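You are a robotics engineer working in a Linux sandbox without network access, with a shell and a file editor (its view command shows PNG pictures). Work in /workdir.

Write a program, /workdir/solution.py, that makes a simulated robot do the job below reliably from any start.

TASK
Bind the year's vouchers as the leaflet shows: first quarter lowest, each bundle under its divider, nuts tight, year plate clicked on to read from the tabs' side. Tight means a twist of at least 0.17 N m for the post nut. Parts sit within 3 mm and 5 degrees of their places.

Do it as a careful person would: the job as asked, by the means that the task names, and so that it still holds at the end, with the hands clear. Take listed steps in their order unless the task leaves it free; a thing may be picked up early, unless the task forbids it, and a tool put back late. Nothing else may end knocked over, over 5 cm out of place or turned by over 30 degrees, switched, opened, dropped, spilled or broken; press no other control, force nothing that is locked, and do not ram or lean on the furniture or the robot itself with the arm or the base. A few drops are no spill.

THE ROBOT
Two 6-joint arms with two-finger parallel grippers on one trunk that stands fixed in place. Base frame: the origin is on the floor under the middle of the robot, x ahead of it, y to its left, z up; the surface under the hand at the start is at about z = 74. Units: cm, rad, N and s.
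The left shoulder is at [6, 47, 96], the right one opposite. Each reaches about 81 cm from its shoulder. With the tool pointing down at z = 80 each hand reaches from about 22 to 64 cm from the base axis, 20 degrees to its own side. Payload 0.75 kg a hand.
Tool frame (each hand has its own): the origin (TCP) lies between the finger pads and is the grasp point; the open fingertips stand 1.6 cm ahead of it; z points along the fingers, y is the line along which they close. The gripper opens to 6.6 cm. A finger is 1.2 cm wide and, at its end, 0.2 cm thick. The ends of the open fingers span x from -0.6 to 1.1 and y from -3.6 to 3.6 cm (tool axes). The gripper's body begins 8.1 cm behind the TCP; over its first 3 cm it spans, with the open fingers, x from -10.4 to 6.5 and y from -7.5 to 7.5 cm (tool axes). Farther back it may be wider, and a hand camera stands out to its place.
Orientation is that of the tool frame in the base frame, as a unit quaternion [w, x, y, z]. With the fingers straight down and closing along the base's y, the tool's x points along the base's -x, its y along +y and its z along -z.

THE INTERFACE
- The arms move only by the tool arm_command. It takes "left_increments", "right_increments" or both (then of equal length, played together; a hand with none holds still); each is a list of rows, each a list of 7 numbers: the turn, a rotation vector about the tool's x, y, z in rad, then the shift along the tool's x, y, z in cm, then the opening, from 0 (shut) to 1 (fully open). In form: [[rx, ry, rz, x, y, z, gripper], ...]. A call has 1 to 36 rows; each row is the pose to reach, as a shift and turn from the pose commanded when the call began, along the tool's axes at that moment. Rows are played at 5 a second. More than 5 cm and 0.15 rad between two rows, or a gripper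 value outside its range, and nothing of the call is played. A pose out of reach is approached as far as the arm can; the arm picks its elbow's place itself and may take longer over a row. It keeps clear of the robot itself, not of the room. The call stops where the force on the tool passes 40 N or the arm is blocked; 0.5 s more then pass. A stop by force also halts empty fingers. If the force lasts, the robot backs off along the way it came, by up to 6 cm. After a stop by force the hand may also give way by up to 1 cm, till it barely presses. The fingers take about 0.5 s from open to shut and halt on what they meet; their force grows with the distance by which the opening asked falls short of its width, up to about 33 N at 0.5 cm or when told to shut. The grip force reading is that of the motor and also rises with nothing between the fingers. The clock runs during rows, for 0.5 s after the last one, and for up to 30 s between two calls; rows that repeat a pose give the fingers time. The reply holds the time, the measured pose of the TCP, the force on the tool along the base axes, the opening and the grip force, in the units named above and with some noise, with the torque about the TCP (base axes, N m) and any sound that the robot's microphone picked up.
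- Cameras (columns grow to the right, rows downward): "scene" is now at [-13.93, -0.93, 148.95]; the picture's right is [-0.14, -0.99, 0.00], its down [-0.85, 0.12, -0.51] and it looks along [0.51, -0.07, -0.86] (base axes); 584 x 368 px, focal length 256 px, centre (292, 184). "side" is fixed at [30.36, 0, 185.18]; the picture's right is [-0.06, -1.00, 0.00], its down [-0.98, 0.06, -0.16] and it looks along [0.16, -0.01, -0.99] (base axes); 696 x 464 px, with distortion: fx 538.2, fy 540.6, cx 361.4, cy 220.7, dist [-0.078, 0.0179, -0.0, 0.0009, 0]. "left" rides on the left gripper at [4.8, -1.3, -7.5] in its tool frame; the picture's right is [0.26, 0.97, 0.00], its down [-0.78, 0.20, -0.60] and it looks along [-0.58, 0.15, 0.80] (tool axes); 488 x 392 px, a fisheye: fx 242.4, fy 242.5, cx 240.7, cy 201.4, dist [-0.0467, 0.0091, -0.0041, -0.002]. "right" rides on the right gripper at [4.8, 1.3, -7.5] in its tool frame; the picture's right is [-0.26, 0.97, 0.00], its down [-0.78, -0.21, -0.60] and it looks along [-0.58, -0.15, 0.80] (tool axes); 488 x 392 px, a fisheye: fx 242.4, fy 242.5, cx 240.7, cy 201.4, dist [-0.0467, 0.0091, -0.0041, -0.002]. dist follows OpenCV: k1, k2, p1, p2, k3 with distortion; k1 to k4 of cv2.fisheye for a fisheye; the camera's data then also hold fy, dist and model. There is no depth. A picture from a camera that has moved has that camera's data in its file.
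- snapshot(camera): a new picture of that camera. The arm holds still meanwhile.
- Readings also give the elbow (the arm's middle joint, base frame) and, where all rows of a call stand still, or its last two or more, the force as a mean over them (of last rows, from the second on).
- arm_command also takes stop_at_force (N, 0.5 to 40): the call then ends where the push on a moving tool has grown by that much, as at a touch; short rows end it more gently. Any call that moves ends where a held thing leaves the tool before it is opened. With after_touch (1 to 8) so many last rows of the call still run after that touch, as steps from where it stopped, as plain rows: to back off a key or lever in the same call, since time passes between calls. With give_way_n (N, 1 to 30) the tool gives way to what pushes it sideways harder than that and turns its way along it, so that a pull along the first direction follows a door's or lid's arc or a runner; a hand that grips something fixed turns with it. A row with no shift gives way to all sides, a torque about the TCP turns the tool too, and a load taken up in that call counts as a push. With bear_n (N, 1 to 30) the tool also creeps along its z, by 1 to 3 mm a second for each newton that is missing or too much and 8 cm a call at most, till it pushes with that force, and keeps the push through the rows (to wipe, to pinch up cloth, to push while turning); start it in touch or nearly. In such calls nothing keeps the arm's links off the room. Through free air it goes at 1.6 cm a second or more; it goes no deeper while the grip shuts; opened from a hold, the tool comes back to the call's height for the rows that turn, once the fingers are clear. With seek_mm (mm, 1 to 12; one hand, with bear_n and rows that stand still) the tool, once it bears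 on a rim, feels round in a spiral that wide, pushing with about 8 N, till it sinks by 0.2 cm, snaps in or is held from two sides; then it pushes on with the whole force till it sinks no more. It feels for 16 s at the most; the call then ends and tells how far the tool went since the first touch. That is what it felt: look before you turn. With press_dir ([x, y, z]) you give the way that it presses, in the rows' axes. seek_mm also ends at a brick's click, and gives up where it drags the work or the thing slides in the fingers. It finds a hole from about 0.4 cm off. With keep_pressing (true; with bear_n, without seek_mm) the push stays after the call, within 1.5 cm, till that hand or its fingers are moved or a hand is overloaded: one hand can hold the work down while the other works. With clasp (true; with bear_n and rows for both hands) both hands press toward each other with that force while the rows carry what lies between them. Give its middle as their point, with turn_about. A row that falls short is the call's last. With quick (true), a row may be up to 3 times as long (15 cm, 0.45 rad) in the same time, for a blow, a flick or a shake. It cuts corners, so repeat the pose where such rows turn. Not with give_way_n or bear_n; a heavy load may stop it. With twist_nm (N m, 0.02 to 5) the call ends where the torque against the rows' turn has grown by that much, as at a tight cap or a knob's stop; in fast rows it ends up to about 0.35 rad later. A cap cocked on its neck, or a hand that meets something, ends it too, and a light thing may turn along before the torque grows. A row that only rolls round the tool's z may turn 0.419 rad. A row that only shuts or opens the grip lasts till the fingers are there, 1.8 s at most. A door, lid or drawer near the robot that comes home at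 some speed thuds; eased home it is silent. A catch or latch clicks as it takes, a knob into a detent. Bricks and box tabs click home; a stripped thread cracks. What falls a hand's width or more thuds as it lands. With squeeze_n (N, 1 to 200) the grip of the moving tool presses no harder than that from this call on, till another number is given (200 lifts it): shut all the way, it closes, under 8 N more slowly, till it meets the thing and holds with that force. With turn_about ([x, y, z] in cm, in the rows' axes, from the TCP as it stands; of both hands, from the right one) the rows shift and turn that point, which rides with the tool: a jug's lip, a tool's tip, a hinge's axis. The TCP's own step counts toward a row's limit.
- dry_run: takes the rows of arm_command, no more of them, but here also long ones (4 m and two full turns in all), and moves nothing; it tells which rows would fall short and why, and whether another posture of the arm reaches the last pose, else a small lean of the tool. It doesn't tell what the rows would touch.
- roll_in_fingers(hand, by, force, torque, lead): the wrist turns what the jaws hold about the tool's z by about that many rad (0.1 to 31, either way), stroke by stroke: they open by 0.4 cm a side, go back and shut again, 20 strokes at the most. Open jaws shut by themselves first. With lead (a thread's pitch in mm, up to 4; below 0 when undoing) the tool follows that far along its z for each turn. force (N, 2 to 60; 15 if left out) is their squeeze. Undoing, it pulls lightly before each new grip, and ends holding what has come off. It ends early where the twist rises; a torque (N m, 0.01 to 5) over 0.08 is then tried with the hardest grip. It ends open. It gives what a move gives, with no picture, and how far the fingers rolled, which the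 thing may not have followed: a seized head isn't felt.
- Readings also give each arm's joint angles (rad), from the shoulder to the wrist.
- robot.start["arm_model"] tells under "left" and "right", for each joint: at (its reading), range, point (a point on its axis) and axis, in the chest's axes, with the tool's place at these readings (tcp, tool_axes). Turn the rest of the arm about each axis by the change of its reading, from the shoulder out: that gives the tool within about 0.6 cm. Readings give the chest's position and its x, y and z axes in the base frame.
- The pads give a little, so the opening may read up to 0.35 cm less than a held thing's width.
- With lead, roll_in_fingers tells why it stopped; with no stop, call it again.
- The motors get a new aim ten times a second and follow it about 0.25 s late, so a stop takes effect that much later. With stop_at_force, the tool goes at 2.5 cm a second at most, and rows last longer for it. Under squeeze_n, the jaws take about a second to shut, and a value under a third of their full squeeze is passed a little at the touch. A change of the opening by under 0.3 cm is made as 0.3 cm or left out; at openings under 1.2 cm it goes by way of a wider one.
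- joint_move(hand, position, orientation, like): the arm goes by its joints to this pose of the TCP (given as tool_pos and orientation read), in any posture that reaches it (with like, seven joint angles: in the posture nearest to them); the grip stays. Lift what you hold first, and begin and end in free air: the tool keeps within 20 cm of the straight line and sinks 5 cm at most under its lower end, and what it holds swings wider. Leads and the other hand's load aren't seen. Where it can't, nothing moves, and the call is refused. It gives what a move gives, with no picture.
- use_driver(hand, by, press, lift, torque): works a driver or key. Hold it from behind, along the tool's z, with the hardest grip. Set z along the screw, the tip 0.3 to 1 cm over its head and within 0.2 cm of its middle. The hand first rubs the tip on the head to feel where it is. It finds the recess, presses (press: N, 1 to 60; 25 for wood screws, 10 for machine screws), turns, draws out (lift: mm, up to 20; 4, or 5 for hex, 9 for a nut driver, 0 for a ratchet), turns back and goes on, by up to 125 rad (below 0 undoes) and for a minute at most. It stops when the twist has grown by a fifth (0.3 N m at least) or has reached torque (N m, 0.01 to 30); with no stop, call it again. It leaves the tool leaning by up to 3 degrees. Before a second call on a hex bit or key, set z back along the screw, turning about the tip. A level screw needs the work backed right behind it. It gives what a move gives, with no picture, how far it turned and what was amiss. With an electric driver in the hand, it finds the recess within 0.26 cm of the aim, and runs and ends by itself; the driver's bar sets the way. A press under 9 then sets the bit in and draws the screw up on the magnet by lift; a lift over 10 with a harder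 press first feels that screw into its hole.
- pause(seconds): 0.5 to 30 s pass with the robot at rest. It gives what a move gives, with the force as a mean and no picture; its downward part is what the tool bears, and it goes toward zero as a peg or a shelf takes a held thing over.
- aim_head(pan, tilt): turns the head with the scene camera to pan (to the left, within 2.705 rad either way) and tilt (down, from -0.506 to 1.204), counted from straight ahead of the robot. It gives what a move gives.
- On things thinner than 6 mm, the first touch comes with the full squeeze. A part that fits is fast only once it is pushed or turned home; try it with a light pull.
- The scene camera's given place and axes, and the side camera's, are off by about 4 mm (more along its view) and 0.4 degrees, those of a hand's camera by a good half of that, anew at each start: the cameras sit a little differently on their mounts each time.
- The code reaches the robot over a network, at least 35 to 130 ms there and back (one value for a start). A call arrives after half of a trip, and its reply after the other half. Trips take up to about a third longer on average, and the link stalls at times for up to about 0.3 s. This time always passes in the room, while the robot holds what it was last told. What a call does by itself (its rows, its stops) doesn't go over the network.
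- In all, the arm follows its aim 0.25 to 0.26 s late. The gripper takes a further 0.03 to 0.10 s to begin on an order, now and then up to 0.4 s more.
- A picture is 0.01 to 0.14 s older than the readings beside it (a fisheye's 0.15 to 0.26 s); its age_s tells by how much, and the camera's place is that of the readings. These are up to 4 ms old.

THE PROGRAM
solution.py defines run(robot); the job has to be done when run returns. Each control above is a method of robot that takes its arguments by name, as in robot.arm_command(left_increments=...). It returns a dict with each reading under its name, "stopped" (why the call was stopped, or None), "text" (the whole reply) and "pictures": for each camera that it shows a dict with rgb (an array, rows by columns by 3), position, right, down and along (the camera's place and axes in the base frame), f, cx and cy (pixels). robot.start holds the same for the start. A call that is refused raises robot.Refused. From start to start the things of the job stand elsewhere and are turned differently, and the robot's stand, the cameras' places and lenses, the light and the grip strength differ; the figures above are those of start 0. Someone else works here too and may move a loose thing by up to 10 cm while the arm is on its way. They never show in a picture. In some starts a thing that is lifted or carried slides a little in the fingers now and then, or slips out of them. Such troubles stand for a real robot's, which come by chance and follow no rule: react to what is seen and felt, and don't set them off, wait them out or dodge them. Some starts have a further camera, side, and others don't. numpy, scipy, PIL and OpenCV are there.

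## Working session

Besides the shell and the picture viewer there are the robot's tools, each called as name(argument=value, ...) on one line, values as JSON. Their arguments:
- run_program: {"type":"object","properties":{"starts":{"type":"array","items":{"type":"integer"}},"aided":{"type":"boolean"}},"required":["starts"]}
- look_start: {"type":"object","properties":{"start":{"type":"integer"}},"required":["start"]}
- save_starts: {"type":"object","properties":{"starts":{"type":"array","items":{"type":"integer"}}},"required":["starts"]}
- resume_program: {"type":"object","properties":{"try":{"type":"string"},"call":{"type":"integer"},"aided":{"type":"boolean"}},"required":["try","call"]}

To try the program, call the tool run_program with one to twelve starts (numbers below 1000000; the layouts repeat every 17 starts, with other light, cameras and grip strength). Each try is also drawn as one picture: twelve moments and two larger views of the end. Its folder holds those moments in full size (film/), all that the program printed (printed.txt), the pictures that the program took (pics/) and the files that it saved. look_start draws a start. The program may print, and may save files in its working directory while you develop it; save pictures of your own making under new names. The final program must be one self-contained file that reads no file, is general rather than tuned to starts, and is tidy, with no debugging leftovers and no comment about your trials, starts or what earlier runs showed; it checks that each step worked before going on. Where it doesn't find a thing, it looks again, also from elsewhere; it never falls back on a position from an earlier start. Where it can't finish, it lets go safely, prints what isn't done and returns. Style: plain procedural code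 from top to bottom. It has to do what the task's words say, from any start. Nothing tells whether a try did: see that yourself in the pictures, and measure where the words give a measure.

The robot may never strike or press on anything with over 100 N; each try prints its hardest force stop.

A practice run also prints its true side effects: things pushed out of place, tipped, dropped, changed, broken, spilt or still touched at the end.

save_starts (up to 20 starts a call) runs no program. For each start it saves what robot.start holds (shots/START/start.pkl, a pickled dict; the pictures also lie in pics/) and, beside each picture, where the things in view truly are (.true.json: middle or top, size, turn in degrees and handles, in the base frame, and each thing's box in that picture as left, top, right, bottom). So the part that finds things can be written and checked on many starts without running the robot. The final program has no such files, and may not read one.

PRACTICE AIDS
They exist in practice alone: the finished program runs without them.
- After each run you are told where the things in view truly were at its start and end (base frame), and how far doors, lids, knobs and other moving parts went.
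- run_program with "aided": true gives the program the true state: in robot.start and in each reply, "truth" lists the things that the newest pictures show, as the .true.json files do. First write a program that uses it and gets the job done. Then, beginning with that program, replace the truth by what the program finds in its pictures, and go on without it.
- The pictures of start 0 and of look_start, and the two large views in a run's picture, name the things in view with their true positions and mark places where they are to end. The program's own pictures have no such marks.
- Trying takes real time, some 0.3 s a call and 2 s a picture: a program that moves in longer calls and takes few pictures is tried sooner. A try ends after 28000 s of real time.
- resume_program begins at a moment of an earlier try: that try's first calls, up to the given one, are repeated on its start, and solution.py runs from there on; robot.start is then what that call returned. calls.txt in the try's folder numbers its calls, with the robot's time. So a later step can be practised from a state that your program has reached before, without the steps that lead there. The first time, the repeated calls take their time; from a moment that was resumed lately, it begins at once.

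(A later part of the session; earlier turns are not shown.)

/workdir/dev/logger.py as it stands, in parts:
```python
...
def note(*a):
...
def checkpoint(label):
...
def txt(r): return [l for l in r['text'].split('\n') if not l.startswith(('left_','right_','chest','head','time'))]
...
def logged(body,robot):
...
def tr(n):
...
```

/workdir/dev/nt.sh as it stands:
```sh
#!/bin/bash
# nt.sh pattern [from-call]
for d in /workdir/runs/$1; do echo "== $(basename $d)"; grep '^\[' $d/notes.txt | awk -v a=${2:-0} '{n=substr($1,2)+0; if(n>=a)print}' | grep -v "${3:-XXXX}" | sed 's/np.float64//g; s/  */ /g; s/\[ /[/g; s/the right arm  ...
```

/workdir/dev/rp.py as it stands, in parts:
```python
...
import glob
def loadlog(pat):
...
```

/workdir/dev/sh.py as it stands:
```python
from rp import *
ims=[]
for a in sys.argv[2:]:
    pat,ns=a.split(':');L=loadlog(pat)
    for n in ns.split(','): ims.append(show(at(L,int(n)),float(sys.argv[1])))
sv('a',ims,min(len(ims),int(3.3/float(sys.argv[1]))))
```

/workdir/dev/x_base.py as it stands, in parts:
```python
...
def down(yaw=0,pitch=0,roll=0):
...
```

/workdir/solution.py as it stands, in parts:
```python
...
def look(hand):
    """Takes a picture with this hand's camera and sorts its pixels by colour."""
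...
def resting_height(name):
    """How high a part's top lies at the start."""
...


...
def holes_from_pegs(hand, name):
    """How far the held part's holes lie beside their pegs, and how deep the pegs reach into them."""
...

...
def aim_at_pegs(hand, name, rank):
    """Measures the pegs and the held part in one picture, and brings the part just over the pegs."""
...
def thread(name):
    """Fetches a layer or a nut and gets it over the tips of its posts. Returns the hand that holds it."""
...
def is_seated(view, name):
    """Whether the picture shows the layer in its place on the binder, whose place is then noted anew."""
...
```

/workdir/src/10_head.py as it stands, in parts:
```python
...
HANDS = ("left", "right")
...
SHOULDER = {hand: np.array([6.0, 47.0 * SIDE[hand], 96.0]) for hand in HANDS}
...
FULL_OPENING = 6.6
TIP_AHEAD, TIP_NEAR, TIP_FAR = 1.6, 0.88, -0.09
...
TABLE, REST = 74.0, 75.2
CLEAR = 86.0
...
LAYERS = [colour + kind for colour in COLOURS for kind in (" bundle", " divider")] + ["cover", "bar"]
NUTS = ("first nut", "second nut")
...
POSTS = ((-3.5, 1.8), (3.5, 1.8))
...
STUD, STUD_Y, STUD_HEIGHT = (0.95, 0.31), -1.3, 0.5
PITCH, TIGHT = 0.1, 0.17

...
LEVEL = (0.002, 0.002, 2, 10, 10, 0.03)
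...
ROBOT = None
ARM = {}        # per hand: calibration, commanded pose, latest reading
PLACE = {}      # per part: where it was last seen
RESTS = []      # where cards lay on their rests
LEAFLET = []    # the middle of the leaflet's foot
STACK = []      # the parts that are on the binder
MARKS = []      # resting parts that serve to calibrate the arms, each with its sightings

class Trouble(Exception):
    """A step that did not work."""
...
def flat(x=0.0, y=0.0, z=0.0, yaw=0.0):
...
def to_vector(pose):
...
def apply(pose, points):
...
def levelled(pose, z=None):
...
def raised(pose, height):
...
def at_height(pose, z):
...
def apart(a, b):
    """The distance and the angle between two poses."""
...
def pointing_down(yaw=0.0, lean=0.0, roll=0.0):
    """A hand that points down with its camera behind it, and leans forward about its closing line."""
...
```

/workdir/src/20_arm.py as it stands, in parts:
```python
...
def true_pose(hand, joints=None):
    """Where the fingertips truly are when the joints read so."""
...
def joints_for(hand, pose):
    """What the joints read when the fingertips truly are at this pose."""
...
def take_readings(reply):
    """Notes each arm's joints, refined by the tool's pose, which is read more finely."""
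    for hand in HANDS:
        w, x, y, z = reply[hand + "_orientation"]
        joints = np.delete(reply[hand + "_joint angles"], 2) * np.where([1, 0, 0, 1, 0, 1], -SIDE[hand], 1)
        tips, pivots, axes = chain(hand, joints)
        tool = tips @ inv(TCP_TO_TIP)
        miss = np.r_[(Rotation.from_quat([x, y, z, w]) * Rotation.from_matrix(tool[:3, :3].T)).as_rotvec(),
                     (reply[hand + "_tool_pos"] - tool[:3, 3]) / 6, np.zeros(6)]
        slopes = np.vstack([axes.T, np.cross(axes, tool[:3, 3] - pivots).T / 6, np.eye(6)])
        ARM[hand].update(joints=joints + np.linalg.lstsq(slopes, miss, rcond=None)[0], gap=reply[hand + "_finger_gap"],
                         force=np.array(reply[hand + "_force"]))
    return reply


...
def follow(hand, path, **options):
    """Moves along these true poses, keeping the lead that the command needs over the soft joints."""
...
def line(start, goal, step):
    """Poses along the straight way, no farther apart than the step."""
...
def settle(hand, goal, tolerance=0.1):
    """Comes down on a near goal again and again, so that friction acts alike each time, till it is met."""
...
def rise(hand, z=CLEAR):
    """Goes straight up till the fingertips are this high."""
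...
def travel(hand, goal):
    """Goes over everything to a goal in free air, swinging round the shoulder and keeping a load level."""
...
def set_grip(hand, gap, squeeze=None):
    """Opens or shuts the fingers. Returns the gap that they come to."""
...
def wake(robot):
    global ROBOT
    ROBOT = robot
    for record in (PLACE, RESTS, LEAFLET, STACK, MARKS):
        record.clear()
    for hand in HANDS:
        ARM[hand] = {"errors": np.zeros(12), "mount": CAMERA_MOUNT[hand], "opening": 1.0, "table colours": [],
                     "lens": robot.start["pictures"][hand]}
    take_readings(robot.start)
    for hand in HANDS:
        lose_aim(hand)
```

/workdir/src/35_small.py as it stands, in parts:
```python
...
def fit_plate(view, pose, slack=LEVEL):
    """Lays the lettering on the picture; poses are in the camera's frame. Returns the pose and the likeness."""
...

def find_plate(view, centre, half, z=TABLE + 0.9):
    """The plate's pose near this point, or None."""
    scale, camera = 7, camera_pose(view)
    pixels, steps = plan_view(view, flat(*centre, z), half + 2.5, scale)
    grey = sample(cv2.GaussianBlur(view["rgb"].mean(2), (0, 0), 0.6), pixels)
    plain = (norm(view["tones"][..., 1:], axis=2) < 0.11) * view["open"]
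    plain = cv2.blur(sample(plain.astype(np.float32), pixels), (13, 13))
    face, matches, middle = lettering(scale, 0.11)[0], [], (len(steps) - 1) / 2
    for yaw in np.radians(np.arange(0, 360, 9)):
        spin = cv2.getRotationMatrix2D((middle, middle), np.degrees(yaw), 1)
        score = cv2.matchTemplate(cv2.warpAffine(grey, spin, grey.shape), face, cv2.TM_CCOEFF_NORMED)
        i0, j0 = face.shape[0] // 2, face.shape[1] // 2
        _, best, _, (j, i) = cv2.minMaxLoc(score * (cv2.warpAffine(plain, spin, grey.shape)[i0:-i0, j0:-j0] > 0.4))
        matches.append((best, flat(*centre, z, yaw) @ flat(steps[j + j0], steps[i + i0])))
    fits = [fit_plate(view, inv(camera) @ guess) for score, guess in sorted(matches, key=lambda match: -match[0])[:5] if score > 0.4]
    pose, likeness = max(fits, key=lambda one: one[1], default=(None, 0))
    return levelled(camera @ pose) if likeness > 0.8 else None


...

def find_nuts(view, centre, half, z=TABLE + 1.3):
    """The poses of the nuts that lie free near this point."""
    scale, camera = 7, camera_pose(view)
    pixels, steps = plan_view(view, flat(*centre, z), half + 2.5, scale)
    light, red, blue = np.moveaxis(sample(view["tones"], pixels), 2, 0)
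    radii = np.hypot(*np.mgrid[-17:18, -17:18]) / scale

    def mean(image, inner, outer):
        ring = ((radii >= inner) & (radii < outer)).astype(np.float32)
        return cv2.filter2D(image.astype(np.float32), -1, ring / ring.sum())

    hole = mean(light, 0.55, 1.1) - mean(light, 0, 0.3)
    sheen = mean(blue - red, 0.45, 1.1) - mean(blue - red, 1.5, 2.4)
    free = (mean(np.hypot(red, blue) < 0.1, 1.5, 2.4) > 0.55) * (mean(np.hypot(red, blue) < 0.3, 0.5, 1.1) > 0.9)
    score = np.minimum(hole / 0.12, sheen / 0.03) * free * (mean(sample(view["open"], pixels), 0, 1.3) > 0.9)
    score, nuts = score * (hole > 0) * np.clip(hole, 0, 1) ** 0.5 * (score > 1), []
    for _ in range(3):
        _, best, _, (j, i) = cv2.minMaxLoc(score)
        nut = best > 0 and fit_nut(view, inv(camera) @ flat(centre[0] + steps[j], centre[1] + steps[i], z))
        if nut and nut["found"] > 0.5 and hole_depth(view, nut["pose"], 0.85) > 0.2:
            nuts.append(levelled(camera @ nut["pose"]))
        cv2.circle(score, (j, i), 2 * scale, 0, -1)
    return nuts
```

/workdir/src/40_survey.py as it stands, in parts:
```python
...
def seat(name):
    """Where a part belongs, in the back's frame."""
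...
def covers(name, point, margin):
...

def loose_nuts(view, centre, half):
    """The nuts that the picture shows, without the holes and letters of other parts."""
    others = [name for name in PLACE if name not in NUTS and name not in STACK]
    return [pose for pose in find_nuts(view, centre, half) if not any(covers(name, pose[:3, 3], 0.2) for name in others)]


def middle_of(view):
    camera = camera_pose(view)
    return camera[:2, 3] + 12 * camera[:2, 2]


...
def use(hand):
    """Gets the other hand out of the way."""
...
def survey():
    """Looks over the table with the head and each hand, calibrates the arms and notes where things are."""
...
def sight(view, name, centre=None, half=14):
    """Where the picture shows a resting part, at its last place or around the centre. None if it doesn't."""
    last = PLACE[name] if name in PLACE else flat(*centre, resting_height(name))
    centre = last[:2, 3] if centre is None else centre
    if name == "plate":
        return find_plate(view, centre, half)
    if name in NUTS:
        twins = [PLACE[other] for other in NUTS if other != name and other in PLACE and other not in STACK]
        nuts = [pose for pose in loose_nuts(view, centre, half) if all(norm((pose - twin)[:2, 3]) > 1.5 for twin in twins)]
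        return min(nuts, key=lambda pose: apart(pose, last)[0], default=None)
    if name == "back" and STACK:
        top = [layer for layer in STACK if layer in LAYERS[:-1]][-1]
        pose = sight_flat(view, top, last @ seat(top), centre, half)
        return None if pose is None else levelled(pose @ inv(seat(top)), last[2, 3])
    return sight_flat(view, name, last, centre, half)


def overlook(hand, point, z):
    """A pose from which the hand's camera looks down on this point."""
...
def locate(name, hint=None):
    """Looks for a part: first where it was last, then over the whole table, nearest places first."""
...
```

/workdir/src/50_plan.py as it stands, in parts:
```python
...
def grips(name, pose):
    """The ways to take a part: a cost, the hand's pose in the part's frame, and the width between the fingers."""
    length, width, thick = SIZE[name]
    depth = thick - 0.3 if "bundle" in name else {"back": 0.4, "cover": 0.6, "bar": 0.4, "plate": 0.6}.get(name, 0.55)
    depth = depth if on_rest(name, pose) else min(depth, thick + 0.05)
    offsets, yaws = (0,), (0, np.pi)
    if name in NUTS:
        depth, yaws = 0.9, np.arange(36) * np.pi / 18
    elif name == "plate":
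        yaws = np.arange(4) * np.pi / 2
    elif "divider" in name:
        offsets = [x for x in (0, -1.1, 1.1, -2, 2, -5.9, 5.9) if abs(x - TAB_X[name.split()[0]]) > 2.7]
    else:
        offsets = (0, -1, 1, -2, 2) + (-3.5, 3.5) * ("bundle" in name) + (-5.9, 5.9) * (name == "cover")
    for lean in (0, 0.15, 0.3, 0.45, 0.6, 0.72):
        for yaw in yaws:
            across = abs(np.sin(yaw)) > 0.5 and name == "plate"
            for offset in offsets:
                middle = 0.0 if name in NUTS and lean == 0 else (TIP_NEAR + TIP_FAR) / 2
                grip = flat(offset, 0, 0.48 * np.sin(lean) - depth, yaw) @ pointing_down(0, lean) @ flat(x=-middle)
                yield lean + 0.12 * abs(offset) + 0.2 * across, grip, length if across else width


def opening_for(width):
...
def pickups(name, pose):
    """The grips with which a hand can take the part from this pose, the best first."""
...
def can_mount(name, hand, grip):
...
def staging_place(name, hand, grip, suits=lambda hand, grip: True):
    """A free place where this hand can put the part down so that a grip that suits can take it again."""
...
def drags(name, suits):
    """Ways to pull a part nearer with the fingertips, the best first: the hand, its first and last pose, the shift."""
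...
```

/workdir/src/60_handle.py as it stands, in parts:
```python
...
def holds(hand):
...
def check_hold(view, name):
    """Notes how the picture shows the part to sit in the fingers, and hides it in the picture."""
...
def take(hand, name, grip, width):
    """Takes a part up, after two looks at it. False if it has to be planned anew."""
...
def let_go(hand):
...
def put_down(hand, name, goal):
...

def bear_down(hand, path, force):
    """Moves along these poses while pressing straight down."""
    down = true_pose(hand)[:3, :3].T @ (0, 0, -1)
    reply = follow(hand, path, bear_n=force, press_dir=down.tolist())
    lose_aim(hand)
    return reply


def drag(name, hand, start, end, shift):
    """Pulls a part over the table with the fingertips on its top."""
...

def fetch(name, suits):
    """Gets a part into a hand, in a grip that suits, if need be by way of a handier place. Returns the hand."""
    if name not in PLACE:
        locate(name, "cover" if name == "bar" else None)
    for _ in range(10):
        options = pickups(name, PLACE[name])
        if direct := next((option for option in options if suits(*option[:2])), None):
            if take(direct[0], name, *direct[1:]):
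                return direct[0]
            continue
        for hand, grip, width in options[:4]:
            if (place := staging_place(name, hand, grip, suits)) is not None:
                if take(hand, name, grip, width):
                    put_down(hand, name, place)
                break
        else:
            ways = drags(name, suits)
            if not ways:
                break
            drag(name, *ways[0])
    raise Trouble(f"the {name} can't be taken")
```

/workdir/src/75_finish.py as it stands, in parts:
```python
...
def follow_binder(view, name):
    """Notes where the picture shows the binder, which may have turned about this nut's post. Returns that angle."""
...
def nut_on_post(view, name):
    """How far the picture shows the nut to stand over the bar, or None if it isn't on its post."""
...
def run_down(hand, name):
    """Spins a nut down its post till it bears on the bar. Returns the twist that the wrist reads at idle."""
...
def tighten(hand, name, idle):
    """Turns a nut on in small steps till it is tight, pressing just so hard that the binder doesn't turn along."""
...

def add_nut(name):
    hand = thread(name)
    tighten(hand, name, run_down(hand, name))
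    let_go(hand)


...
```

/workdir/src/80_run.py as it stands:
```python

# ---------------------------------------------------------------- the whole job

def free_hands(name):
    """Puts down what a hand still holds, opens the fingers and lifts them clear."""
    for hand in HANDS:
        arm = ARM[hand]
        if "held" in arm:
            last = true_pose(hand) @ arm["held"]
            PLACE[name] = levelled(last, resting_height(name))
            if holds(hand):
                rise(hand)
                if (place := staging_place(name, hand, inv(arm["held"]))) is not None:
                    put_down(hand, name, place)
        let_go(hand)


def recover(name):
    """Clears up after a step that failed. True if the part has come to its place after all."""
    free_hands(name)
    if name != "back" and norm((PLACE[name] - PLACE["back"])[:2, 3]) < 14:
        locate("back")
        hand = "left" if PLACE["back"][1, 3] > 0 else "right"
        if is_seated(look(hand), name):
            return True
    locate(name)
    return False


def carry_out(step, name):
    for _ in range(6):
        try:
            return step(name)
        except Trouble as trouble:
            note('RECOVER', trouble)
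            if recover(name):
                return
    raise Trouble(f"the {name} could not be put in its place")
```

View /workdir/start0/pics/000_side.png

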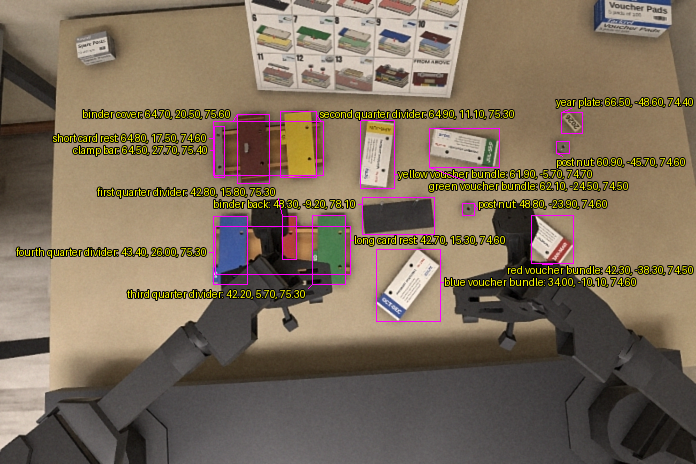

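```bash
cd /workdir/dev; python3 lg.py 014_start2 105 121 | cut -c1-190; python3 - <<'E'
from rp import *
for run,a,b,nm in (('014_start2',105,122,'first quarter divider'),):
  L=loadlog(run)
  for e in L:
    if a<=e['n']<=b:
        t=[t for t in e['reply'].get('truth',[]) if t['name']==nm]
        if t and 'pic' in e: print(e['n'],t[0]['centre'],t[0]['yaw'],t[0]['tilt'],e['reply'].get('heard'))
        elif e['reply'].get('heard'): print(e['n'],e['reply'].get('heard'))
E
tail -8 ../runs/014_start2/notes.txt | cut -c1-200; dev=1; ../dev/nt.sh '014_start16' 30 'pegs\|hover\| in \|down\|seated' | head -20; python3 sh.py 1 014_start2:111,121
```

```text
105 l arm_comm take/settle 10 [ 0.04  0.08 -0.    1.  ]  t238/0 [42.77 35.02 77.5 ] F [ 1.2 -0.1  1.1] Tz -0.01 gap 6.6 0.1 
106 l arm_comm lower/glide/follow 5 [-0.02  0.04  1.12  1.  ]  t240/0 [42.76 35.02 76.37] F [-0.2  1.1  1.6] Tz -0.02 gap 6.6 0.1 
107 l arm_comm take/set_grip 6 [-0.  0. -0.  0.] {'squeeze_n': 10} t242/0 [42.75 35.03 76.33] F [-1.7  1.3  5.1] Tz 0.01 gap 5.64 7.8 
108 l arm_comm take/rise/follow 14 [ -0.55   0.33 -11.26   0.  ]  t246/0 [42.31 35.31 86.37] F [ 0.  -0.2 -2.8] Tz 0.04 gap 5.64 8.0 
109 l arm_comm take/rise/follow 4 [-0.02  0.06 -1.2   0.  ]  t247/0 [42.21 35.36 87.66] F [-0.4  0.2 -4.1] Tz -0.01 gap 5.64 8.0 
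110 l arm_comm aim_at_posts/travel/follow 27 [  7.84 -40.61  -5.06   0.  ]  t253/0 [32.81 -4.91 91.89] F [-3.8  8.2 -1.4] Tz 0.04 gap 5.64 7.8 
112 l arm_comm thread/aim_at_posts/follow 8 [ 2.14 -6.67  5.56  0.  ]  t255/0 [26.44 -2.84 84.59] F [ 3.2 -8.2 -0.3] Tz -0.01 gap 5.64 8.0 
113 l arm_comm aim_at_posts/settle/follow 7 [-0.15  0.05  0.79  0.  ]  t257/0 [26.48 -3.17 84.61] F [ 2.5 -4.1 -0.5] Tz -0.02 gap 5.64 7.4 
114 l arm_comm thread/aim_at_posts/settle 10 [ 0.24 -0.02  0.79  0.  ]  t260/0 [26.72 -2.92 84.33] F [ 1.5 -2.   1.5] Tz 0.03 gap 5.64 7.8 
115 l arm_comm thread/aim_at_posts/settle 10 [-0.05 -0.23  0.5   0.  ]  t262/0 [26.47 -3.03 84.06] F [-0.5  0.8  1.2] Tz 0.01 gap 5.64 8.1 
116 l arm_comm thread/aim_at_posts/settle 10 [0.03 0.02 0.16 0.  ]  t265/0 [26.44 -2.98 83.82] F [-0.9  2.3  1.1] Tz 0.01 gap 4.81 0.0 stopped in row 10 (left hand): the held thing left the 
117 l arm_comm free_hands/rise/follow 6 [-0.04  0.25 -3.79  0.  ]  t267/0 [26.37 -2.63 86.42] F [ 1.2 -2.3 -1.7] Tz 0.01 gap 2.18 0.1 
118 l arm_comm free_hands/rise/follow 4 [ 0.01  0.07 -1.18  0.  ]  t268/0 [26.4  -2.75 87.79] F [ 1.2 -5.9 -0.6] Tz 0.01 gap 0.05 0.1 
119 l joint_mo put_down/travel/regain_aim    t269/0 [26.36 -2.67 87.43] F [ 0.5 -0.5  1.6] Tz -0.04 gap 0.05 0.0 
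120 l arm_comm put_down/travel/follow 29 [38.   16.39  0.86  0.  ]  t275/0 [42.68 35.16 86.8 ] F [ 4.3 -1.2 -1.7] Tz 0.01 gap 0.05 0.1 
111 [33.9, -3.6, 90.7] 90.0 2 None
121 [31.3, -0.8, 75.2] 89.0 161 None
  File "solution.py", line 1347, in put_down
    check_hold(look(hand), name)
    ~~~~~~~~~~^^^^^^^^^^^^^^^^^^
  File "solution.py", line 1284, in check_hold
    raise Trouble(f"the {name} has left the fingers")
<run_path>.Trouble: the red divider has left the fingers

[121] END t=232 cpu=17
== 014_start16
[35] [(75.0), (-8.5)] []
[35] CHECKPOINT survey t=79
[47] take right back lean 0.00 off -0.4 True 5.97 [40.75 -9.23 74.4 162.51 0. ]
[56] CHECKPOINT binder t=115
[61] take right red bundle lean 0.30 off 0.4 False 6.6 [27.68 -49.38 75.07 -86.45 0. ]
[71] locate red bundle [27.66 -49.41 75.13 -86.57 0. ]
[71] take right red bundle lean 0.72 off 3.2 False 6.6 [27.66 -49.41 75.13 -86.57 0. ]
[79] locate red bundle [27.66 -49.41 75.11 -86.64 0. ]
[79] take right red bundle lean 0.72 off 3.2 False 6.6 [27.66 -49.41 75.11 -86.64 0. ]
[87] locate red bundle [27.69 -49.38 75.12 -86.59 0. ]
[87] take right red bundle lean 0.72 off 3.2 False 6.6 [27.69 -49.38 75.12 -86.59 0. ]
[95] locate red bundle [27.68 -49.35 75.1 -86.59 0. ]
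[95] take right red bundle lean 0.72 off 3.2 False 6.6 [27.68 -49.35 75.1 -86.59 0. ]
[103] locate red bundle [27.7 -49.34 75.09 -86.59 0. ]
[103] take right red bundle lean 0.72 off 3.2 False 6.6 [27.7 -49.34 75.09 -86.59 0. ]
[111] locate red bundle [27.71 -49.32 75.09 -86.55 0. ]
[111] take right red bundle lean 0.72 off 3.2 False 6.6 [27.71 -49.32 75.09 -86.55 0. ]
[119] locate red bundle [27.71 -49.34 75.1 -86.57 0. ]
[119] take right red bundle lean 0.72 off 3.2 False 6.6 [27.71 -49.34 75.1 -86.57 0. ]
```

View /workdir/pics/a.png

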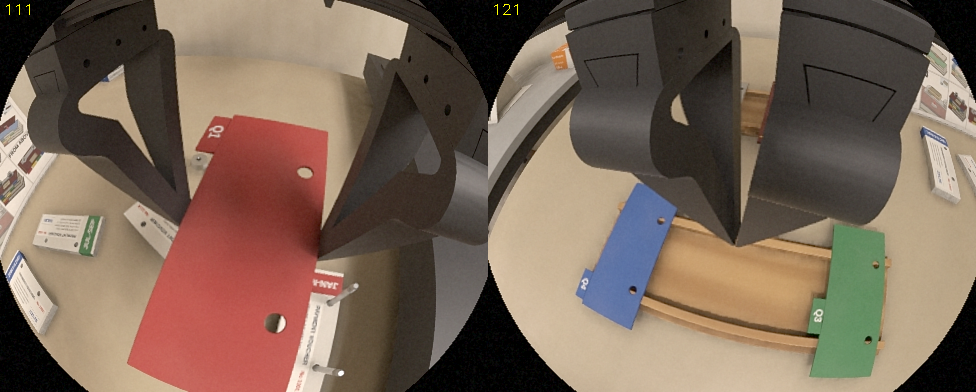

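```bash
cd /workdir/dev; for r in 013_start2 013_start16; do ../dev/nt.sh $r 36 'posts\|hover\| in \|down\|seated' | head -12; done; python3 - <<'E'
from rp import *
for run in ('013_start2','013_start16'):
  L=loadlog(run)
  for i,e in enumerate(L):
    if e['reply'].get('stopped'):
        print(run,e['n'],e['reply']['stopped'][:140])
        for x in L[i-2:i+3]:
            h='left' if 'left_increments' in x['args'] or x['args'].get('camera')=='left' else 'right'
            r=x['reply']
            if 'time' in r: print('  ',x['n'],x['call'],x['where'][-4:-1],r['time'],r[h+'_tool_pos'],r[h+'_finger_gap'],r[h+'_grasp_force'],r.get('heard'))
E
```

```text
== 013_start2
[49] take left back lean 0.00 off -0.4 True 5.97 [42.81 7.83 74.47 45.95 0. ]
[58] CHECKPOINT binder t=120
[72] Traceback (most recent call last):
[72] END t=144 cpu=16
== 013_start16
[46] Traceback (most recent call last):
[46] END t=100 cpu=17
013_start2 72 stopped in row 5 (right hand): the held thing left the tool; the commanded pose is now the measured one
   70 arm_command ['take', 'glide', 'follow'] 167.7 [40.29, -32.67, 75.8] 6.6 0.0 None
   71 arm_command ['g', 'take', 'set_grip'] 169.9 [40.28, -32.77, 75.74] 5.63 22.5 None
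   72 arm_command ['take', 'rise', 'follow'] 171.6 [39.73, -32.96, 79.26] 2.82 0.1 None
013_start16 46 stopped in row 7 (right hand): the held thing left the tool; the commanded pose is now the measured one
   44 arm_command ['take', 'glide', 'follow'] 105.5 [40.97, -9.06, 75.87] 6.6 0.2 None
   45 arm_command ['g', 'take', 'set_grip'] 107.5 [40.99, -9.11, 75.81] 5.97 22.7 None
   46 arm_command ['take', 'rise', 'follow'] 110.0 [40.43, -9.61, 80.45] 1.86 0.0 None
```

```bash
cd /workdir/dev; cat r1.py r2.py layouts.py | cut -c1-260
```

```text
from layouts import *
LF=[(75,0),(76,2),(78,6),(75,-14),(74,-5),(77,-4),(77,6),(77,-1),(78,3),(76,-14),(71,4),(80,-7),(76,22),(75,-22),(76,3),(78,10),(75,-10)]
def setup(s):
    LEAFLET[:]=LF[s]
    for h in HANDS: ARM[h]={"errors":np.zeros(12),"mount":CAMERA_MOUNT[h],"opening":1.0}
    PLACE.clear();RESTS.clear();STACK.clear();k=0
    for t in LAY[s]:
        n=NAME.get(t['name'],t['name'])
        if n=='first nut': n=NUTS[k];k+=1
        if n in SIZE: PLACE[n]=flat(*t['centre'][:2],resting_height(n),np.radians(t['yaw']))
    RESTS.extend(at_height(PLACE[name], REST) for name in PLACE if resting_height(name) - SIZE[name][2] > TABLE + 0.5)
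if __name__=='__main__':
  for s in range(17):
    setup(s)
    pl=binder_places();goal=pl[0][0]
    out=[]
    for n in ['back']+LAYERS+list(NUTS)+['plate']:
        if n not in PLACE: out.append(n+':MISSING');continue
        o=pickups(n,PLACE[n])
        g=goal if n=='back' else goal@flat(z=3)
        o2=[x for x in o if can_place(x[0],x[1],g,CLEAR)]
        def d(x): return '%s l%.2f o%.1f'%(x[0][0],np.arccos(-x[1][2,2]),x[1][0,3])
        if not o: out.append(n+':NONE(%.0f,%.0f,%.0f)'%(*PLACE[n][:2,3],np.degrees(yaw_of(PLACE[n]))))
        elif not o2: out.append(n+':regrasp '+d(o[0]))
        elif np.arccos(-o2[0][1][2,2])>.01 or abs(o2[0][1][0,3])>2.5: out.append(n+':'+d(o2[0]))
    print(s,goal[:2,3],round(yaw_of(goal),2),pl[0][1],'|',' | '.join(out))
from r1 import *
for s in range(17):
    setup(s);t0=time.time()
    RESTS[:]=[r for r in RESTS if apart(levelled(r,0),levelled(PLACE['bar'],0))[0]>1]
    pl=binder_places();goal=pl[0][0];out=[]
    def d(x): return '%s l%.2f o%.1f'%(x[0][0],np.arccos(-x[1][2,2]),x[1][0,3])
    for n in ['back']+LAYERS+list(NUTS)+['plate']:
        suits=(lambda h,g:can_place(h,g,goal)) if n=='back' else (lambda h,g:can_mount(n,h,g))
        for k in range(4):
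            o=pickups(n,PLACE[n]);o2=[x for x in o if suits(*x[:2])]
            if o2:
                if np.arccos(-o2[0][1][2,2])>.46: out.append(n+':'+d(o2[0]))
                break
            st=next(((x,g) for x in o[:3] if (g:=staging_place(n,x[0],x[1],suits)) is not None),None)
            if st: out.append(n+':stage '+d(st[0])+'>%.0f,%.0f'%tuple(st[1][:2,3]));PLACE[n]=st[1];continue
            dr=drags(n,suits)
            if not dr: out.append(n+':STUCK');break
            out.append(n+':drag %s %.1f'%(dr[0][0][0],norm(dr[0][3][:2,3])));PLACE[n]=dr[0][3]@PLACE[n]
        else: out.append(n+':LOOP')
        if n=='back': PLACE[n]=goal
        else: STACK.append(n)
    print(s,goal[:2,3],round(yaw_of(goal),2),pl[0][1],'%.0fs|'%(time.time()-t0),' | '.join(out).replace(' bundle','B').replace(' divider','D'))
import json,glob,pickle
import numpy as np
from t1 import *
LAY={}
for s in range(17):
    T={}
    for f in sorted(glob.glob(f'/workdir/shots/{s}/pics/*.true.json')):
        for t in json.load(open(f))['things']:
            T[(t['name'],tuple(t['centre']))]=t
    LAY[s]=list(T.values())
if __name__=='__main__':
  W=330;ims=[]
  for s in range(17):
    im=np.full((300,420,3),235,np.uint8)
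    def px(p): return (int((62-p[1])*3.1),int((100-p[0])*3.5))
    for h in HANDS:
        cv2.circle(im,px(SHOULDER[h]),4,(0,0,0),-1)
        pts=np.array([px(SHOULDER[h][:2]+59.8*np.array([np.cos(a),np.sin(a)])) for a in np.linspace(-1.5,1.5,60)]);cv2.polylines(im,[pts],False,(170,170,170),1)
    for t in LAY[s]:
        n=NAME.get(t['name'],t['name']);sz=t['size']
        T=flat(*t['centre'][:2],0,np.radians(t['yaw']))
        col={'red':(220,0,0),'yellow':(200,170,0),'green':(0,150,0),'blue':(0,0,220),'back':(0,0,0),'cover':(120,30,60),'bar':(90,90,90),'nut':(255,0,255),'plate':(0,200,200)}.get(n.split()[0],(150,120,80))
        pts=np.array([px(apply(T,[a*sz[0]/2,b*sz[1]/2,0])) for a,b in((1,1),(1,-1),(-1,-1),(-1,1))])
        (cv2.fillPoly(im,[pts],col) if 'bundle' in n or n in('nut','plate') else cv2.polylines(im,[pts],True,col,1))
        if n=='back':
            for p in POSTS: cv2.circle(im,px(apply(T,[*p,0])),2,(0,0,0),-1)
    cv2.putText(im,str(s),(5,20),0,.7,(0,0,0),2);ims.append(im)
  sv('a',ims[:16],4)
```

```bash
cd /workdir; python3 - <<'E'
def sub(f,a,b,n=1):
    s=open('src/'+f).read();assert s.count(a)>=1,(f,a);open('src/'+f,'w').write(s.replace(a,b))
def cut(f,a,b,new):
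    s=open('src/'+f).read();i=s.index(a);j=len(s) if b is None else s.index(b,i);open('src/'+f,'w').write(s[:i]+new+s[j:])
sub('10_head.py',"MARKS = []  ","HEARD = []      # the sounds so far\nMARKS = []  ")
sub('10_head.py',"PITCH, TIGHT = 0.1, 0.17","TIGHT = 0.17")
sub('20_arm.py','''                         force=np.array(reply[hand + "_force"]))
''','''                         force=np.array(reply[hand + "_force"]))
    HEARD.extend([str(reply["heard"])] if reply.get("heard") else [])
''')
sub('20_arm.py',"(PLACE, RESTS, LEAFLET, STACK, MARKS)","(PLACE, RESTS, LEAFLET, STACK, HEARD, MARKS)")
sub('35_small.py',"def find_plate(view, centre, half, z=TABLE + 0.9):","def find_plate(view, centre, half, z):")
sub('35_small.py','"""The plate\'s pose near this point, or None."""','"""The plate\'s pose near this point and height, or None."""')
sub('35_small.py',"    fits = [fit_plate(view, inv(camera) @ guess) for","    slack = LEVEL if z < REST else (0.03, 0.03, 2, 10, 10, 0.4)\n    fits = [fit_plate(view, inv(camera) @ guess, slack) for")
sub('35_small.py',"def find_nuts(view, centre, half, z=TABLE + 1.3):","def find_nuts(view, centre, half, z):")
sub('35_small.py','that lie free near this point."""','that lie free near this point and height."""')
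sub('35_small.py',"free = (mean(np.hypot(red, blue) < 0.1, 1.5, 2.4) > 0.55) * (","free = (mean(np.hypot(red, blue) < 0.1, 1.5, 2.4) > 0.55 - (z > REST + 2)) * (")
cut('40_survey.py','def loose_nuts','def middle_of','''def on_binder(name):
    """Whether a nut or the plate was last seen on its peg."""
    offset = (PLACE[name] - PLACE["back"] @ seat(name))[:3, 3] if name in PLACE else np.ones(3)
    return norm(offset[:2]) < 0.4 and abs(offset[2]) < (1.2 if name in NUTS else 0.42)


def loose_nuts(view, centre, half):
    """The nuts that the picture shows on the table or the cover, without the holes and letters of other parts."""
    others = [name for name in PLACE if name not in NUTS and name not in STACK]
    nuts = [pose for pose in find_nuts(view, centre, half, TABLE + 1.3) if not any(covers(name, pose[:3, 3], 0.2) for name in others)]
    if "cover" in STACK:
        cover = PLACE["back"] @ seat("cover")
        nuts += [pose for pose in find_nuts(view, cover[:2, 3], 7, cover[2, 3] + 1.3) if covers("back", pose[:3, 3], 0)
                 and norm(apply(inv(cover), pose[:3, 3])[:2] - POSTS, axis=1).min() > 1.2]
    return nuts


''')
sub('40_survey.py','''        return find_plate(view, centre, half)
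''','''        pose = find_plate(view, centre, half, resting_height(name))
        if pose is None and "cover" in STACK:
            pose = find_plate(view, PLACE["back"][:2, 3], 7, (PLACE["back"] @ seat(name))[2, 3] + 0.25)
        return pose
''')
sub('50_plan.py','"plate": 0.6}.get(name, 0.55)','"plate": 0.6}.get(name, 0.7)')
sub('60_handle.py','''    check_hold(look(hand), name)
    pose = goal @ inv(arm["held"])
''','''    try:
        check_hold(look(hand), name)
    except Trouble:
        if not holds(hand):
            raise
    pose = goal @ inv(arm["held"])
''')
cut('60_handle.py','def fetch(',None,'''def fetch(name, suits):
    """Gets a part into a hand, in a grip that suits, if need be by way of a handier place. Returns the hand."""
    if name not in PLACE:
        locate(name, "cover" if name == "bar" else None)
    blind = []
    for _ in range(12):
        last = PLACE[name]
        options = [(hand, grip, width) for hand, grip, width in pickups(name, last)
                   if not any(hand == other and apart(last @ grip, pose)[1] < 0.2 and apart(last, where)[0] < 1 for other, pose, where in blind)]
        choice = next(((option, None) for option in options if suits(*option[:2])), None)
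        choice = choice or next(((option, place) for option in options[:4]
                                 if (place := staging_place(name, *option[:2], suits)) is not None), None)
        if choice is None:
            if not (ways := drags(name, suits)):
                break
            drag(name, *ways[0])
            continue
        (hand, grip, width), place = choice
        if not take(hand, name, grip, width):
            blind.append((hand, last @ grip, last))
        elif place is None:
            return hand
        else:
            put_down(hand, name, place)
    raise Trouble(f"the {name} can't be taken")
''')
sub('60_handle.py','''def bear_down(hand, path, force):''','''def bear_down(hand, path, force, **options):''')
sub('60_handle.py','''press_dir=down.tolist())''','''press_dir=down.tolist(), **options)''')
cut('75_finish.py','def add_nut',None,'''def hand_over(name):
    """Brings the nearer hand over a part's place on the binder, open and pointing down. Returns the hand."""
    place = (PLACE["back"] @ seat(name))[:2, 3]
    hand = min(HANDS, key=lambda hand: norm(place - SHOULDER[hand][:2]))
    use(hand)
    set_grip(hand, FULL_OPENING)
    travel(hand, overlook(hand, place, CLEAR + 1))
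    return hand


def add_nut(name):
    """Sets a nut on its post, unless it is there, and screws it tight."""
    hand = hand_over(name) if on_binder(name) else thread(name)
    tighten(hand, name, run_down(hand, name))
    let_go(hand)


def set_on_stud(name):
    """Fetches the plate, feels its socket onto the stud and lets it go there."""
    hand = fetch(name, lambda hand, grip: can_mount(name, hand, grip))
    for attempt in range(4):
        aim_at_pegs(hand, name, attempt % 3)
        set_grip(hand, 0, 200)
        follow(hand, line(true_pose(hand), raised(true_pose(hand), -0.5), 0.2))
        reply = bear_down(hand, [true_pose(hand)] * 3, 12, seek_mm=4)
        check_hold(look(hand), name)
        note('seek', txt(reply)[1:], ARM[hand]['force'], *holes_from_pegs(hand, name), tr('plate'))
        if holes_from_pegs(hand, name)[1] > 0.08 or snapped():
            PLACE[name] = PLACE["back"] @ seat(name)
            return let_go(hand)
        rise(hand)
    raise Trouble(f"the {name} does not go onto the stud")


def snapped():
    return any("snap" in sound or "click" in sound for sound in HEARD)


def plate_in_place(hand, name):
    """Looks at the plate on the cover. Its pose, if it lies on the stud and reads from the tabs' side."""
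    view, goal = look(hand), PLACE["back"] @ seat(name)
    pose = find_plate(view, goal[:2, 3], 3, goal[2, 3] + 0.1)
    note('plate', None if pose is None else to_vector(inv(goal) @ pose)[2:] * [57, 10, 10, 10], tr('plate'))
    if pose is None or apart(goal, pose)[0] > 1.0 or apart(goal, pose)[1] > 0.15:
        raise Trouble(f"the {name} is not seen on the stud")
    return pose


def add_plate(name):
    """Sets the plate on the stud, unless it is there, and presses it with the shut fingertips till it snaps."""
    if not on_binder(name):
        HEARD.clear()
        set_on_stud(name)
    hand = hand_over(name)
    plate = plate_in_place(hand, name)
    if not snapped():
        press = min([plate @ pointing_down(yaw) @ flat(x=-(TIP_NEAR + TIP_FAR) / 2) for yaw in np.arange(4) * np.pi / 2],
                    key=lambda pose: abs(joints_for(hand, pose)[5]))
        travel(hand, at_height(press, CLEAR))
        set_grip(hand, 0, 10)
        settle(hand, raised(press, 0.7), 0.12)
        for force in (8, 14, 20, 26, 30):
            if not snapped():
                bear_down(hand, [true_pose(hand)] * 8, force)
                note('press', force, HEARD, ARM[hand]['force'], tr('plate'))
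        rise(hand)
        set_grip(hand, FULL_OPENING)
        plate_in_place(hand, name)
    if not snapped():
        raise Trouble(f"the {name} does not snap on")
''')
open('src/80_run.py','w').write('''

# ---------------------------------------------------------------- the whole job

def free_hands(name):
    """Puts down what a hand still holds, opens the fingers and lifts them clear."""
    for hand in HANDS:
        arm = ARM[hand]
        if "held" in arm:
            PLACE[name] = levelled(true_pose(hand) @ arm["held"], resting_height(name))
            if holds(hand):
                rise(hand)
            if holds(hand) and (place := staging_place(name, hand, inv(arm["held"]))) is not None:
                put_down(hand, name, place)
        set_grip(hand, max(opening_for(arm["gap"]), 3))
        arm.pop("held", None)
        rise(hand)


def recover(name):
    """Clears up after a step that failed, and finds the binder and the part again. True if the part is in its place."""
    free_hands(name)
    if name != "back":
        view = look(hand_over(name))
        if name in LAYERS and is_seated(view, name):
            return True
        if name in NUTS:
            follow_binder(view, name)
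            if nut_on_post(view, name) is not None:
                return False
        elif (back := sight(view, "back")) is not None and apart(back, PLACE["back"])[0] > 1:
            locate("back")
    locate(name)
    return False


def carry_out(step, name):
    """Does a step for a part, clearing up and trying again when it fails."""
    failure = None
    for _ in range(7):
        try:
            if not (failure and recover(name)):
                step(name)
            return
        except Trouble as trouble:
            note('RECOVER', trouble)
            failure = trouble
    raise failure


def leave(name):
    """Lets go of what is held, and takes the hands clear of the work."""
    for tidy_up, what in ((free_hands, name), (free_hands, name), (park, "left"), (park, "right")):
        try:
            tidy_up(what)
        except (Trouble, ROBOT.Refused) as trouble:
            print(f"While clearing up: {trouble}")


def run(robot):
    wake(robot)
    steps = [(set_out_binder, "back"), *((add_layer, name) for name in LAYERS), *((add_nut, name) for name in NUTS), (add_plate, "plate")]
    name = "back"
    try:
        survey()
        checkpoint('survey')
        for step, name in steps:
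            carry_out(step, name)
            STACK.extend([name] * (name != "back"))
            note('DONE', name, tr(name), tr('back'))
            checkpoint(name)
        print("The vouchers are bound: all layers are on, both nuts are tight and the plate has snapped on.")
    except Exception as trouble:
        note(_tb.format_exc())
        print(f"Stopped: {trouble}. Not done: {', '.join(part for _, part in steps[1:] if part not in STACK)}.")
    leave(name)
''')
open('dev/full.py','w').write('''_run=run
def run(robot): logged(_run,robot)
''')
E
python3 build.py dev/logger.py dev/full.py; python3 -m pyflakes solution.py 2>/dev/null | head; python3 -c "import ast;ast.parse(open('/workdir/solution.py').read())"; cd dev; python3 r2.py
```

```text
0 [26.5  4.5] 1.82 [] 5s| yellowB:drag r 10.5 | yellowD:stage l l0.60 o0.8>43,16
1 [28.   4.5] 1.57 [] 5s| greenB:drag r 13.5 | plate:stage l l0.45 o-0.4>47,12
2 [28.  -1.5] 1.57 [] 3s| greenB:r l0.60 o-0.7 | blueB:l l0.60 o0.7 | first nut:stage r l0.45 o-0.4>56,-27
3 [29.5 -1.5] 1.57 [] 4s| yellowD:stage l l0.60 o5.6>46,15 | first nut:stage r l0.15 o0.4>53,-21 | second nut:stage r l0.60 o0.2>53,-21 | plate:stage r l0.45 o-0.4>56,-27
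4 [26.5 -1.5] 1.57 [] 4s| greenB:drag l 9.0 | first nut:stage l l0.72 o0.2>47,12 | second nut:stage r l0.45 o0.4>56,-27
5 [29.5 -1.5] 1.57 [] 5s| blueB:drag r 12.0 | first nut:stage r l0.15 o0.3>53,-21 | second nut:stage r l0.45 o-0.0>56,-27 | plate:drag r 15.0
6 [28.  3.] 1.57 [] 3s| greenB:l l0.60 o1.7 | first nut:stage r l0.45 o0.1>44,-9 | plate:stage r l0.60 o-0.0>56,-27
7 [35.5  0. ] 1.82 [] 3s| plate:stage r l0.60 o0.3>50,-15
8 [26.5 -1.5] 1.57 [] 6s| yellowB:drag r 7.5
9 [28.  -1.5] 1.57 [] 3s| yellowD:stage l l0.60 o5.6>46,14 | first nut:stage r l0.72 o-0.3>56,-39
10 [29.5  1.5] 1.57 [] 4s| greenB:stage r l0.60 o-0.3>56,-27 | blueB:drag l 7.5
11 [29.5 -1.5] 1.57 [] 5s| greenB:drag l 3.0 | greenB:l l0.60 o-0.3 | first nut:stage r l0.15 o-0.0>56,-39
12 [26.5  4.5] 1.57 [] 5s| greenB:drag l 13.5 | first nut:stage r l0.30 o0.3>56,-30 | plate:stage r l0.60 o-0.3>53,-21
13 [28.  -1.5] 1.57 [] 5s| yellowB:drag r 15.0 | plate:drag r 9.0
14 [29.5 -1.5] 1.57 [] 3s| yellowB:stage r l0.60 o0.7>50,-18 | greenB:stage r l0.72 o-3.2>47,-12
15 [26.5  4.5] 1.57 [] 5s| yellowB:stage r l0.72 o-1.7>56,-27 | greenB:drag l 12.0 | plate:stage r l0.45 o-0.0>56,-27
16 [26.5 -1.5] 1.57 [] 4s| greenB:drag r 10.5 | blueB:stage r l0.72 o0.7>47,-12
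```

run_program(starts=[13,22,34], aided=true)

```text
start 13: the program ran to its end; ended at 1733 s after 837 calls; force stops 8, the hardest at 59 N; side effects: ledger year is still touched; picture: runs/027_start13/film.png
truly, at the start (base frame, cm): binder back middle [36.5, -12.5, 78.1], turned -43.0 degrees; red voucher bundle middle [52.2, -52.0, 74.5], turned -152.0 degrees; first quarter divider middle [40.7, 15.4, 75.3], turned -168.0 degrees; yellow voucher bundle middle [65.1, -13.0, 74.7], turned -70.0 degrees; second quarter divider middle [64.6, 10.6, 75.3], turned 164.0 degrees; green voucher bundle middle [62.7, -39.5, 74.5], turned 14.0 degrees; third quarter divider middle [42.8, 5.4, 75.3], turned -168.0 degrees; blue voucher bundle middle [36.9, -31.2, 74.6], turned -30.0 degrees; fourth quarter divider middle [38.6, 25.4, 75.3], turned -168.0 degrees; binder cover middle [67.2, 19.7, 75.6], turned 164.0 degrees; clamp bar middle [69.2, 26.6, 75.4], turned 164.0 degrees; post nut middle [51.4, -37.2, 74.6], turned 129.0 degrees; post nut middle [54.9, -26.8, 74.6], turned 152.0 degrees; year plate middle [73.9, -53.2, 74.4], turned -46.0 degrees; long card rest middle [40.8, 14.9, 74.6], turned -78.0 degrees
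truly, at the end (base frame, cm): binder back middle [40.4, -7.3, 78.1], turned 48.0 degrees; red voucher bundle middle [40.4, -7.3, 75.0], turned 48.0 degrees; first quarter divider middle [40.8, -7.7, 75.7], turned 48.0 degrees; yellow voucher bundle middle [40.4, -7.4, 76.5], turned 48.0 degrees; second quarter divider middle [40.8, -7.7, 77.2], turned 49.0 degrees; green voucher bundle middle [40.4, -7.4, 77.8], turned 48.0 degrees; third quarter divider middle [40.7, -7.6, 78.4], turned 48.0 degrees; blue voucher bundle middle [40.3, -7.3, 79.2], turned 48.0 degrees; fourth quarter divider middle [40.7, -7.7, 79.9], turned 48.0 degrees; binder cover middle [40.4, -7.4, 80.5], turned 48.0 degrees; clamp bar middle [39.0, -6.1, 80.7], turned 48.0 degrees; post nut middle [36.7, -8.7, 81.6], turned -11.0 degrees; post nut middle [41.4, -3.5, 81.6], turned -2.0 degrees; year plate middle [29.4, -46.9, 94.6], turned 0.0 degrees; long card rest middle [40.8, 15.0, 74.6], turned -78.0 degrees
Stopped: the right arm was stopped: stopped in row 8 (right hand): the force on the tool passed its limit at 44 N (the readings are from after the stop); the commanded pose is now the measured one. Not done: plate.
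While clearing up: the right arm was stopped: stopped in row 8 (right hand): the force on the tool passed its limit at 46 N (the readings are from after the stop); the commanded pose is now the measured one
While clearing up: the right arm was stopped: stopped in row 8 (right hand): the force on the tool passed its limit at 46 N (the readings are from after the stop); the commanded pose is now the measured one

start 22: the program ran to its end; ended at 370 s after 173 calls; force stops 0; side effects: none; picture: runs/027_start22/film.png
truly, at the start (base frame, cm): binder back middle [44.0, -2.8, 78.1], turned 162.0 degrees; red voucher bundle middle [44.5, -41.1, 74.5], turned 171.0 degrees; first quarter divider middle [41.5, 23.6, 75.3], turned 170.0 degrees; yellow voucher bundle middle [47.1, -21.8, 74.7], turned -20.0 degrees; second quarter divider middle [64.5, 15.0, 75.3], turned -177.0 degrees; green voucher bundle middle [64.9, -42.2, 74.5], turned -140.0 degrees; third quarter divider middle [39.7, 13.6, 75.3], turned 170.0 degrees; blue voucher bundle middle [62.1, -9.6, 74.6], turned 110.0 degrees; fourth quarter divider middle [43.3, 33.6, 75.3], turned 170.0 degrees; binder cover middle [64.0, 24.5, 75.6], turned -177.0 degrees; clamp bar middle [63.6, 31.7, 75.4], turned -177.0 degrees; post nut middle [59.3, -21.0, 74.6], turned 61.0 degrees; post nut middle [68.8, -22.1, 74.6], turned 107.0 degrees; year plate middle [76.4, -33.5, 74.4], turned -21.0 degrees; long card rest middle [41.4, 23.1, 74.6], turned -100.0 degrees
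truly, at the end (base frame, cm): binder back middle [29.2, -2.2, 78.1], turned 90.0 degrees; red voucher bundle middle [29.1, -2.3, 75.0], turned 90.0 degrees; first quarter divider middle [22.8, -2.0, 74.1], turned 89.0 degrees; yellow voucher bundle middle [47.1, -21.8, 74.7], turned -20.0 degrees; second quarter divider middle [64.5, 15.0, 75.3], turned -177.0 degrees; green voucher bundle middle [64.9, -42.2, 74.5], turned -140.0 degrees; third quarter divider middle [39.7, 13.6, 75.3], turned 170.0 degrees; blue voucher bundle middle [62.1, -9.6, 74.6], turned 110.0 degrees; fourth quarter divider middle [43.3, 33.6, 75.3], turned 170.0 degrees; binder cover middle [64.0, 24.5, 75.6], turned -177.0 degrees; clamp bar middle [63.6, 31.7, 75.4], turned -177.0 degrees; post nut middle [59.3, -21.0, 74.6], turned 61.0 degrees; post nut middle [68.8, -22.1, 74.6], turned 107.0 degrees; year plate middle [76.4, -33.5, 74.4], turned -21.0 degrees; long card rest middle [41.4, 23.1, 74.6], turned -100.0 degrees
Stopped: the red divider can't be taken. Not done: red divider, yellow bundle, yellow divider, green bundle, green divider, blue bundle, blue divider, cover, bar, first nut, second nut, plate.

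start 34: the program ran to its end; ended at 647 s after 349 calls; force stops 0; side effects: none; picture: runs/027_start34/film.png
truly, at the start (base frame, cm): binder back middle [48.3, -9.2, 78.1], turned -88.0 degrees; red voucher bundle middle [42.3, -38.3, 74.5], turned 47.0 degrees; first quarter divider middle [42.8, 15.8, 75.3], turned 177.0 degrees; yellow voucher bundle middle [61.9, -5.7, 74.7], turned 169.0 degrees; second quarter divider middle [64.9, 11.0, 75.3], turned -178.0 degrees; green voucher bundle middle [62.1, -24.5, 74.5], turned 75.0 degrees; third quarter divider middle [42.2, 5.6, 75.3], turned 177.0 degrees; blue voucher bundle middle [34.0, -10.1, 74.6], turned -42.0 degrees; fourth quarter divider middle [43.4, 26.0, 75.3], turned 177.0 degrees; binder cover middle [64.7, 20.5, 75.6], turned -178.0 degrees; clamp bar middle [64.5, 27.7, 75.4], turned -178.0 degrees; post nut middle [60.9, -45.7, 74.6], turned -90.0 degrees; post nut middle [48.8, -24.0, 74.6], turned -176.0 degrees; year plate middle [66.4, -48.6, 74.4], turned 35.0 degrees; long card rest middle [42.7, 15.3, 74.6], turned -93.0 degrees; short card rest middle [64.8, 17.5, 74.6], turned -88.0 degrees
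truly, at the end (base frame, cm): binder back middle [25.7, -1.9, 78.9], turned 87.0 degrees; red voucher bundle middle [32.4, -26.7, 74.5], turned 7.0 degrees; first quarter divider middle [42.8, 15.8, 75.3], turned 177.0 degrees; yellow voucher bundle middle [61.9, -5.7, 74.7], turned 169.0 degrees; second quarter divider middle [64.9, 11.0, 75.3], turned -178.0 degrees; green voucher bundle middle [62.1, -24.5, 74.5], turned 75.0 degrees; third quarter divider middle [42.2, 5.6, 75.3], turned 177.0 degrees; blue voucher bundle middle [34.1, -10.2, 74.7], turned -40.0 degrees; fourth quarter divider middle [43.4, 26.0, 75.3], turned 177.0 degrees; binder cover middle [64.7, 20.5, 75.6], turned -178.0 degrees; clamp bar middle [64.5, 27.7, 75.4], turned -178.0 degrees; post nut middle [60.9, -45.7, 74.6], turned -90.0 degrees; post nut middle [48.8, -24.0, 74.6], turned -176.0 degrees; year plate middle [66.4, -48.6, 74.4], turned 35.0 degrees; long card rest middle [42.7, 15.3, 74.6], turned -93.0 degrees
Stopped: the right arm was stopped: stopped in row 7 (right hand): the held thing left the tool; the commanded pose is now the measured one. Not done: red bundle, red divider, yellow bundle, yellow divider, green bundle, green divider, blue bundle, blue divider, cover, bar, first nut, second nut, plate.
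```

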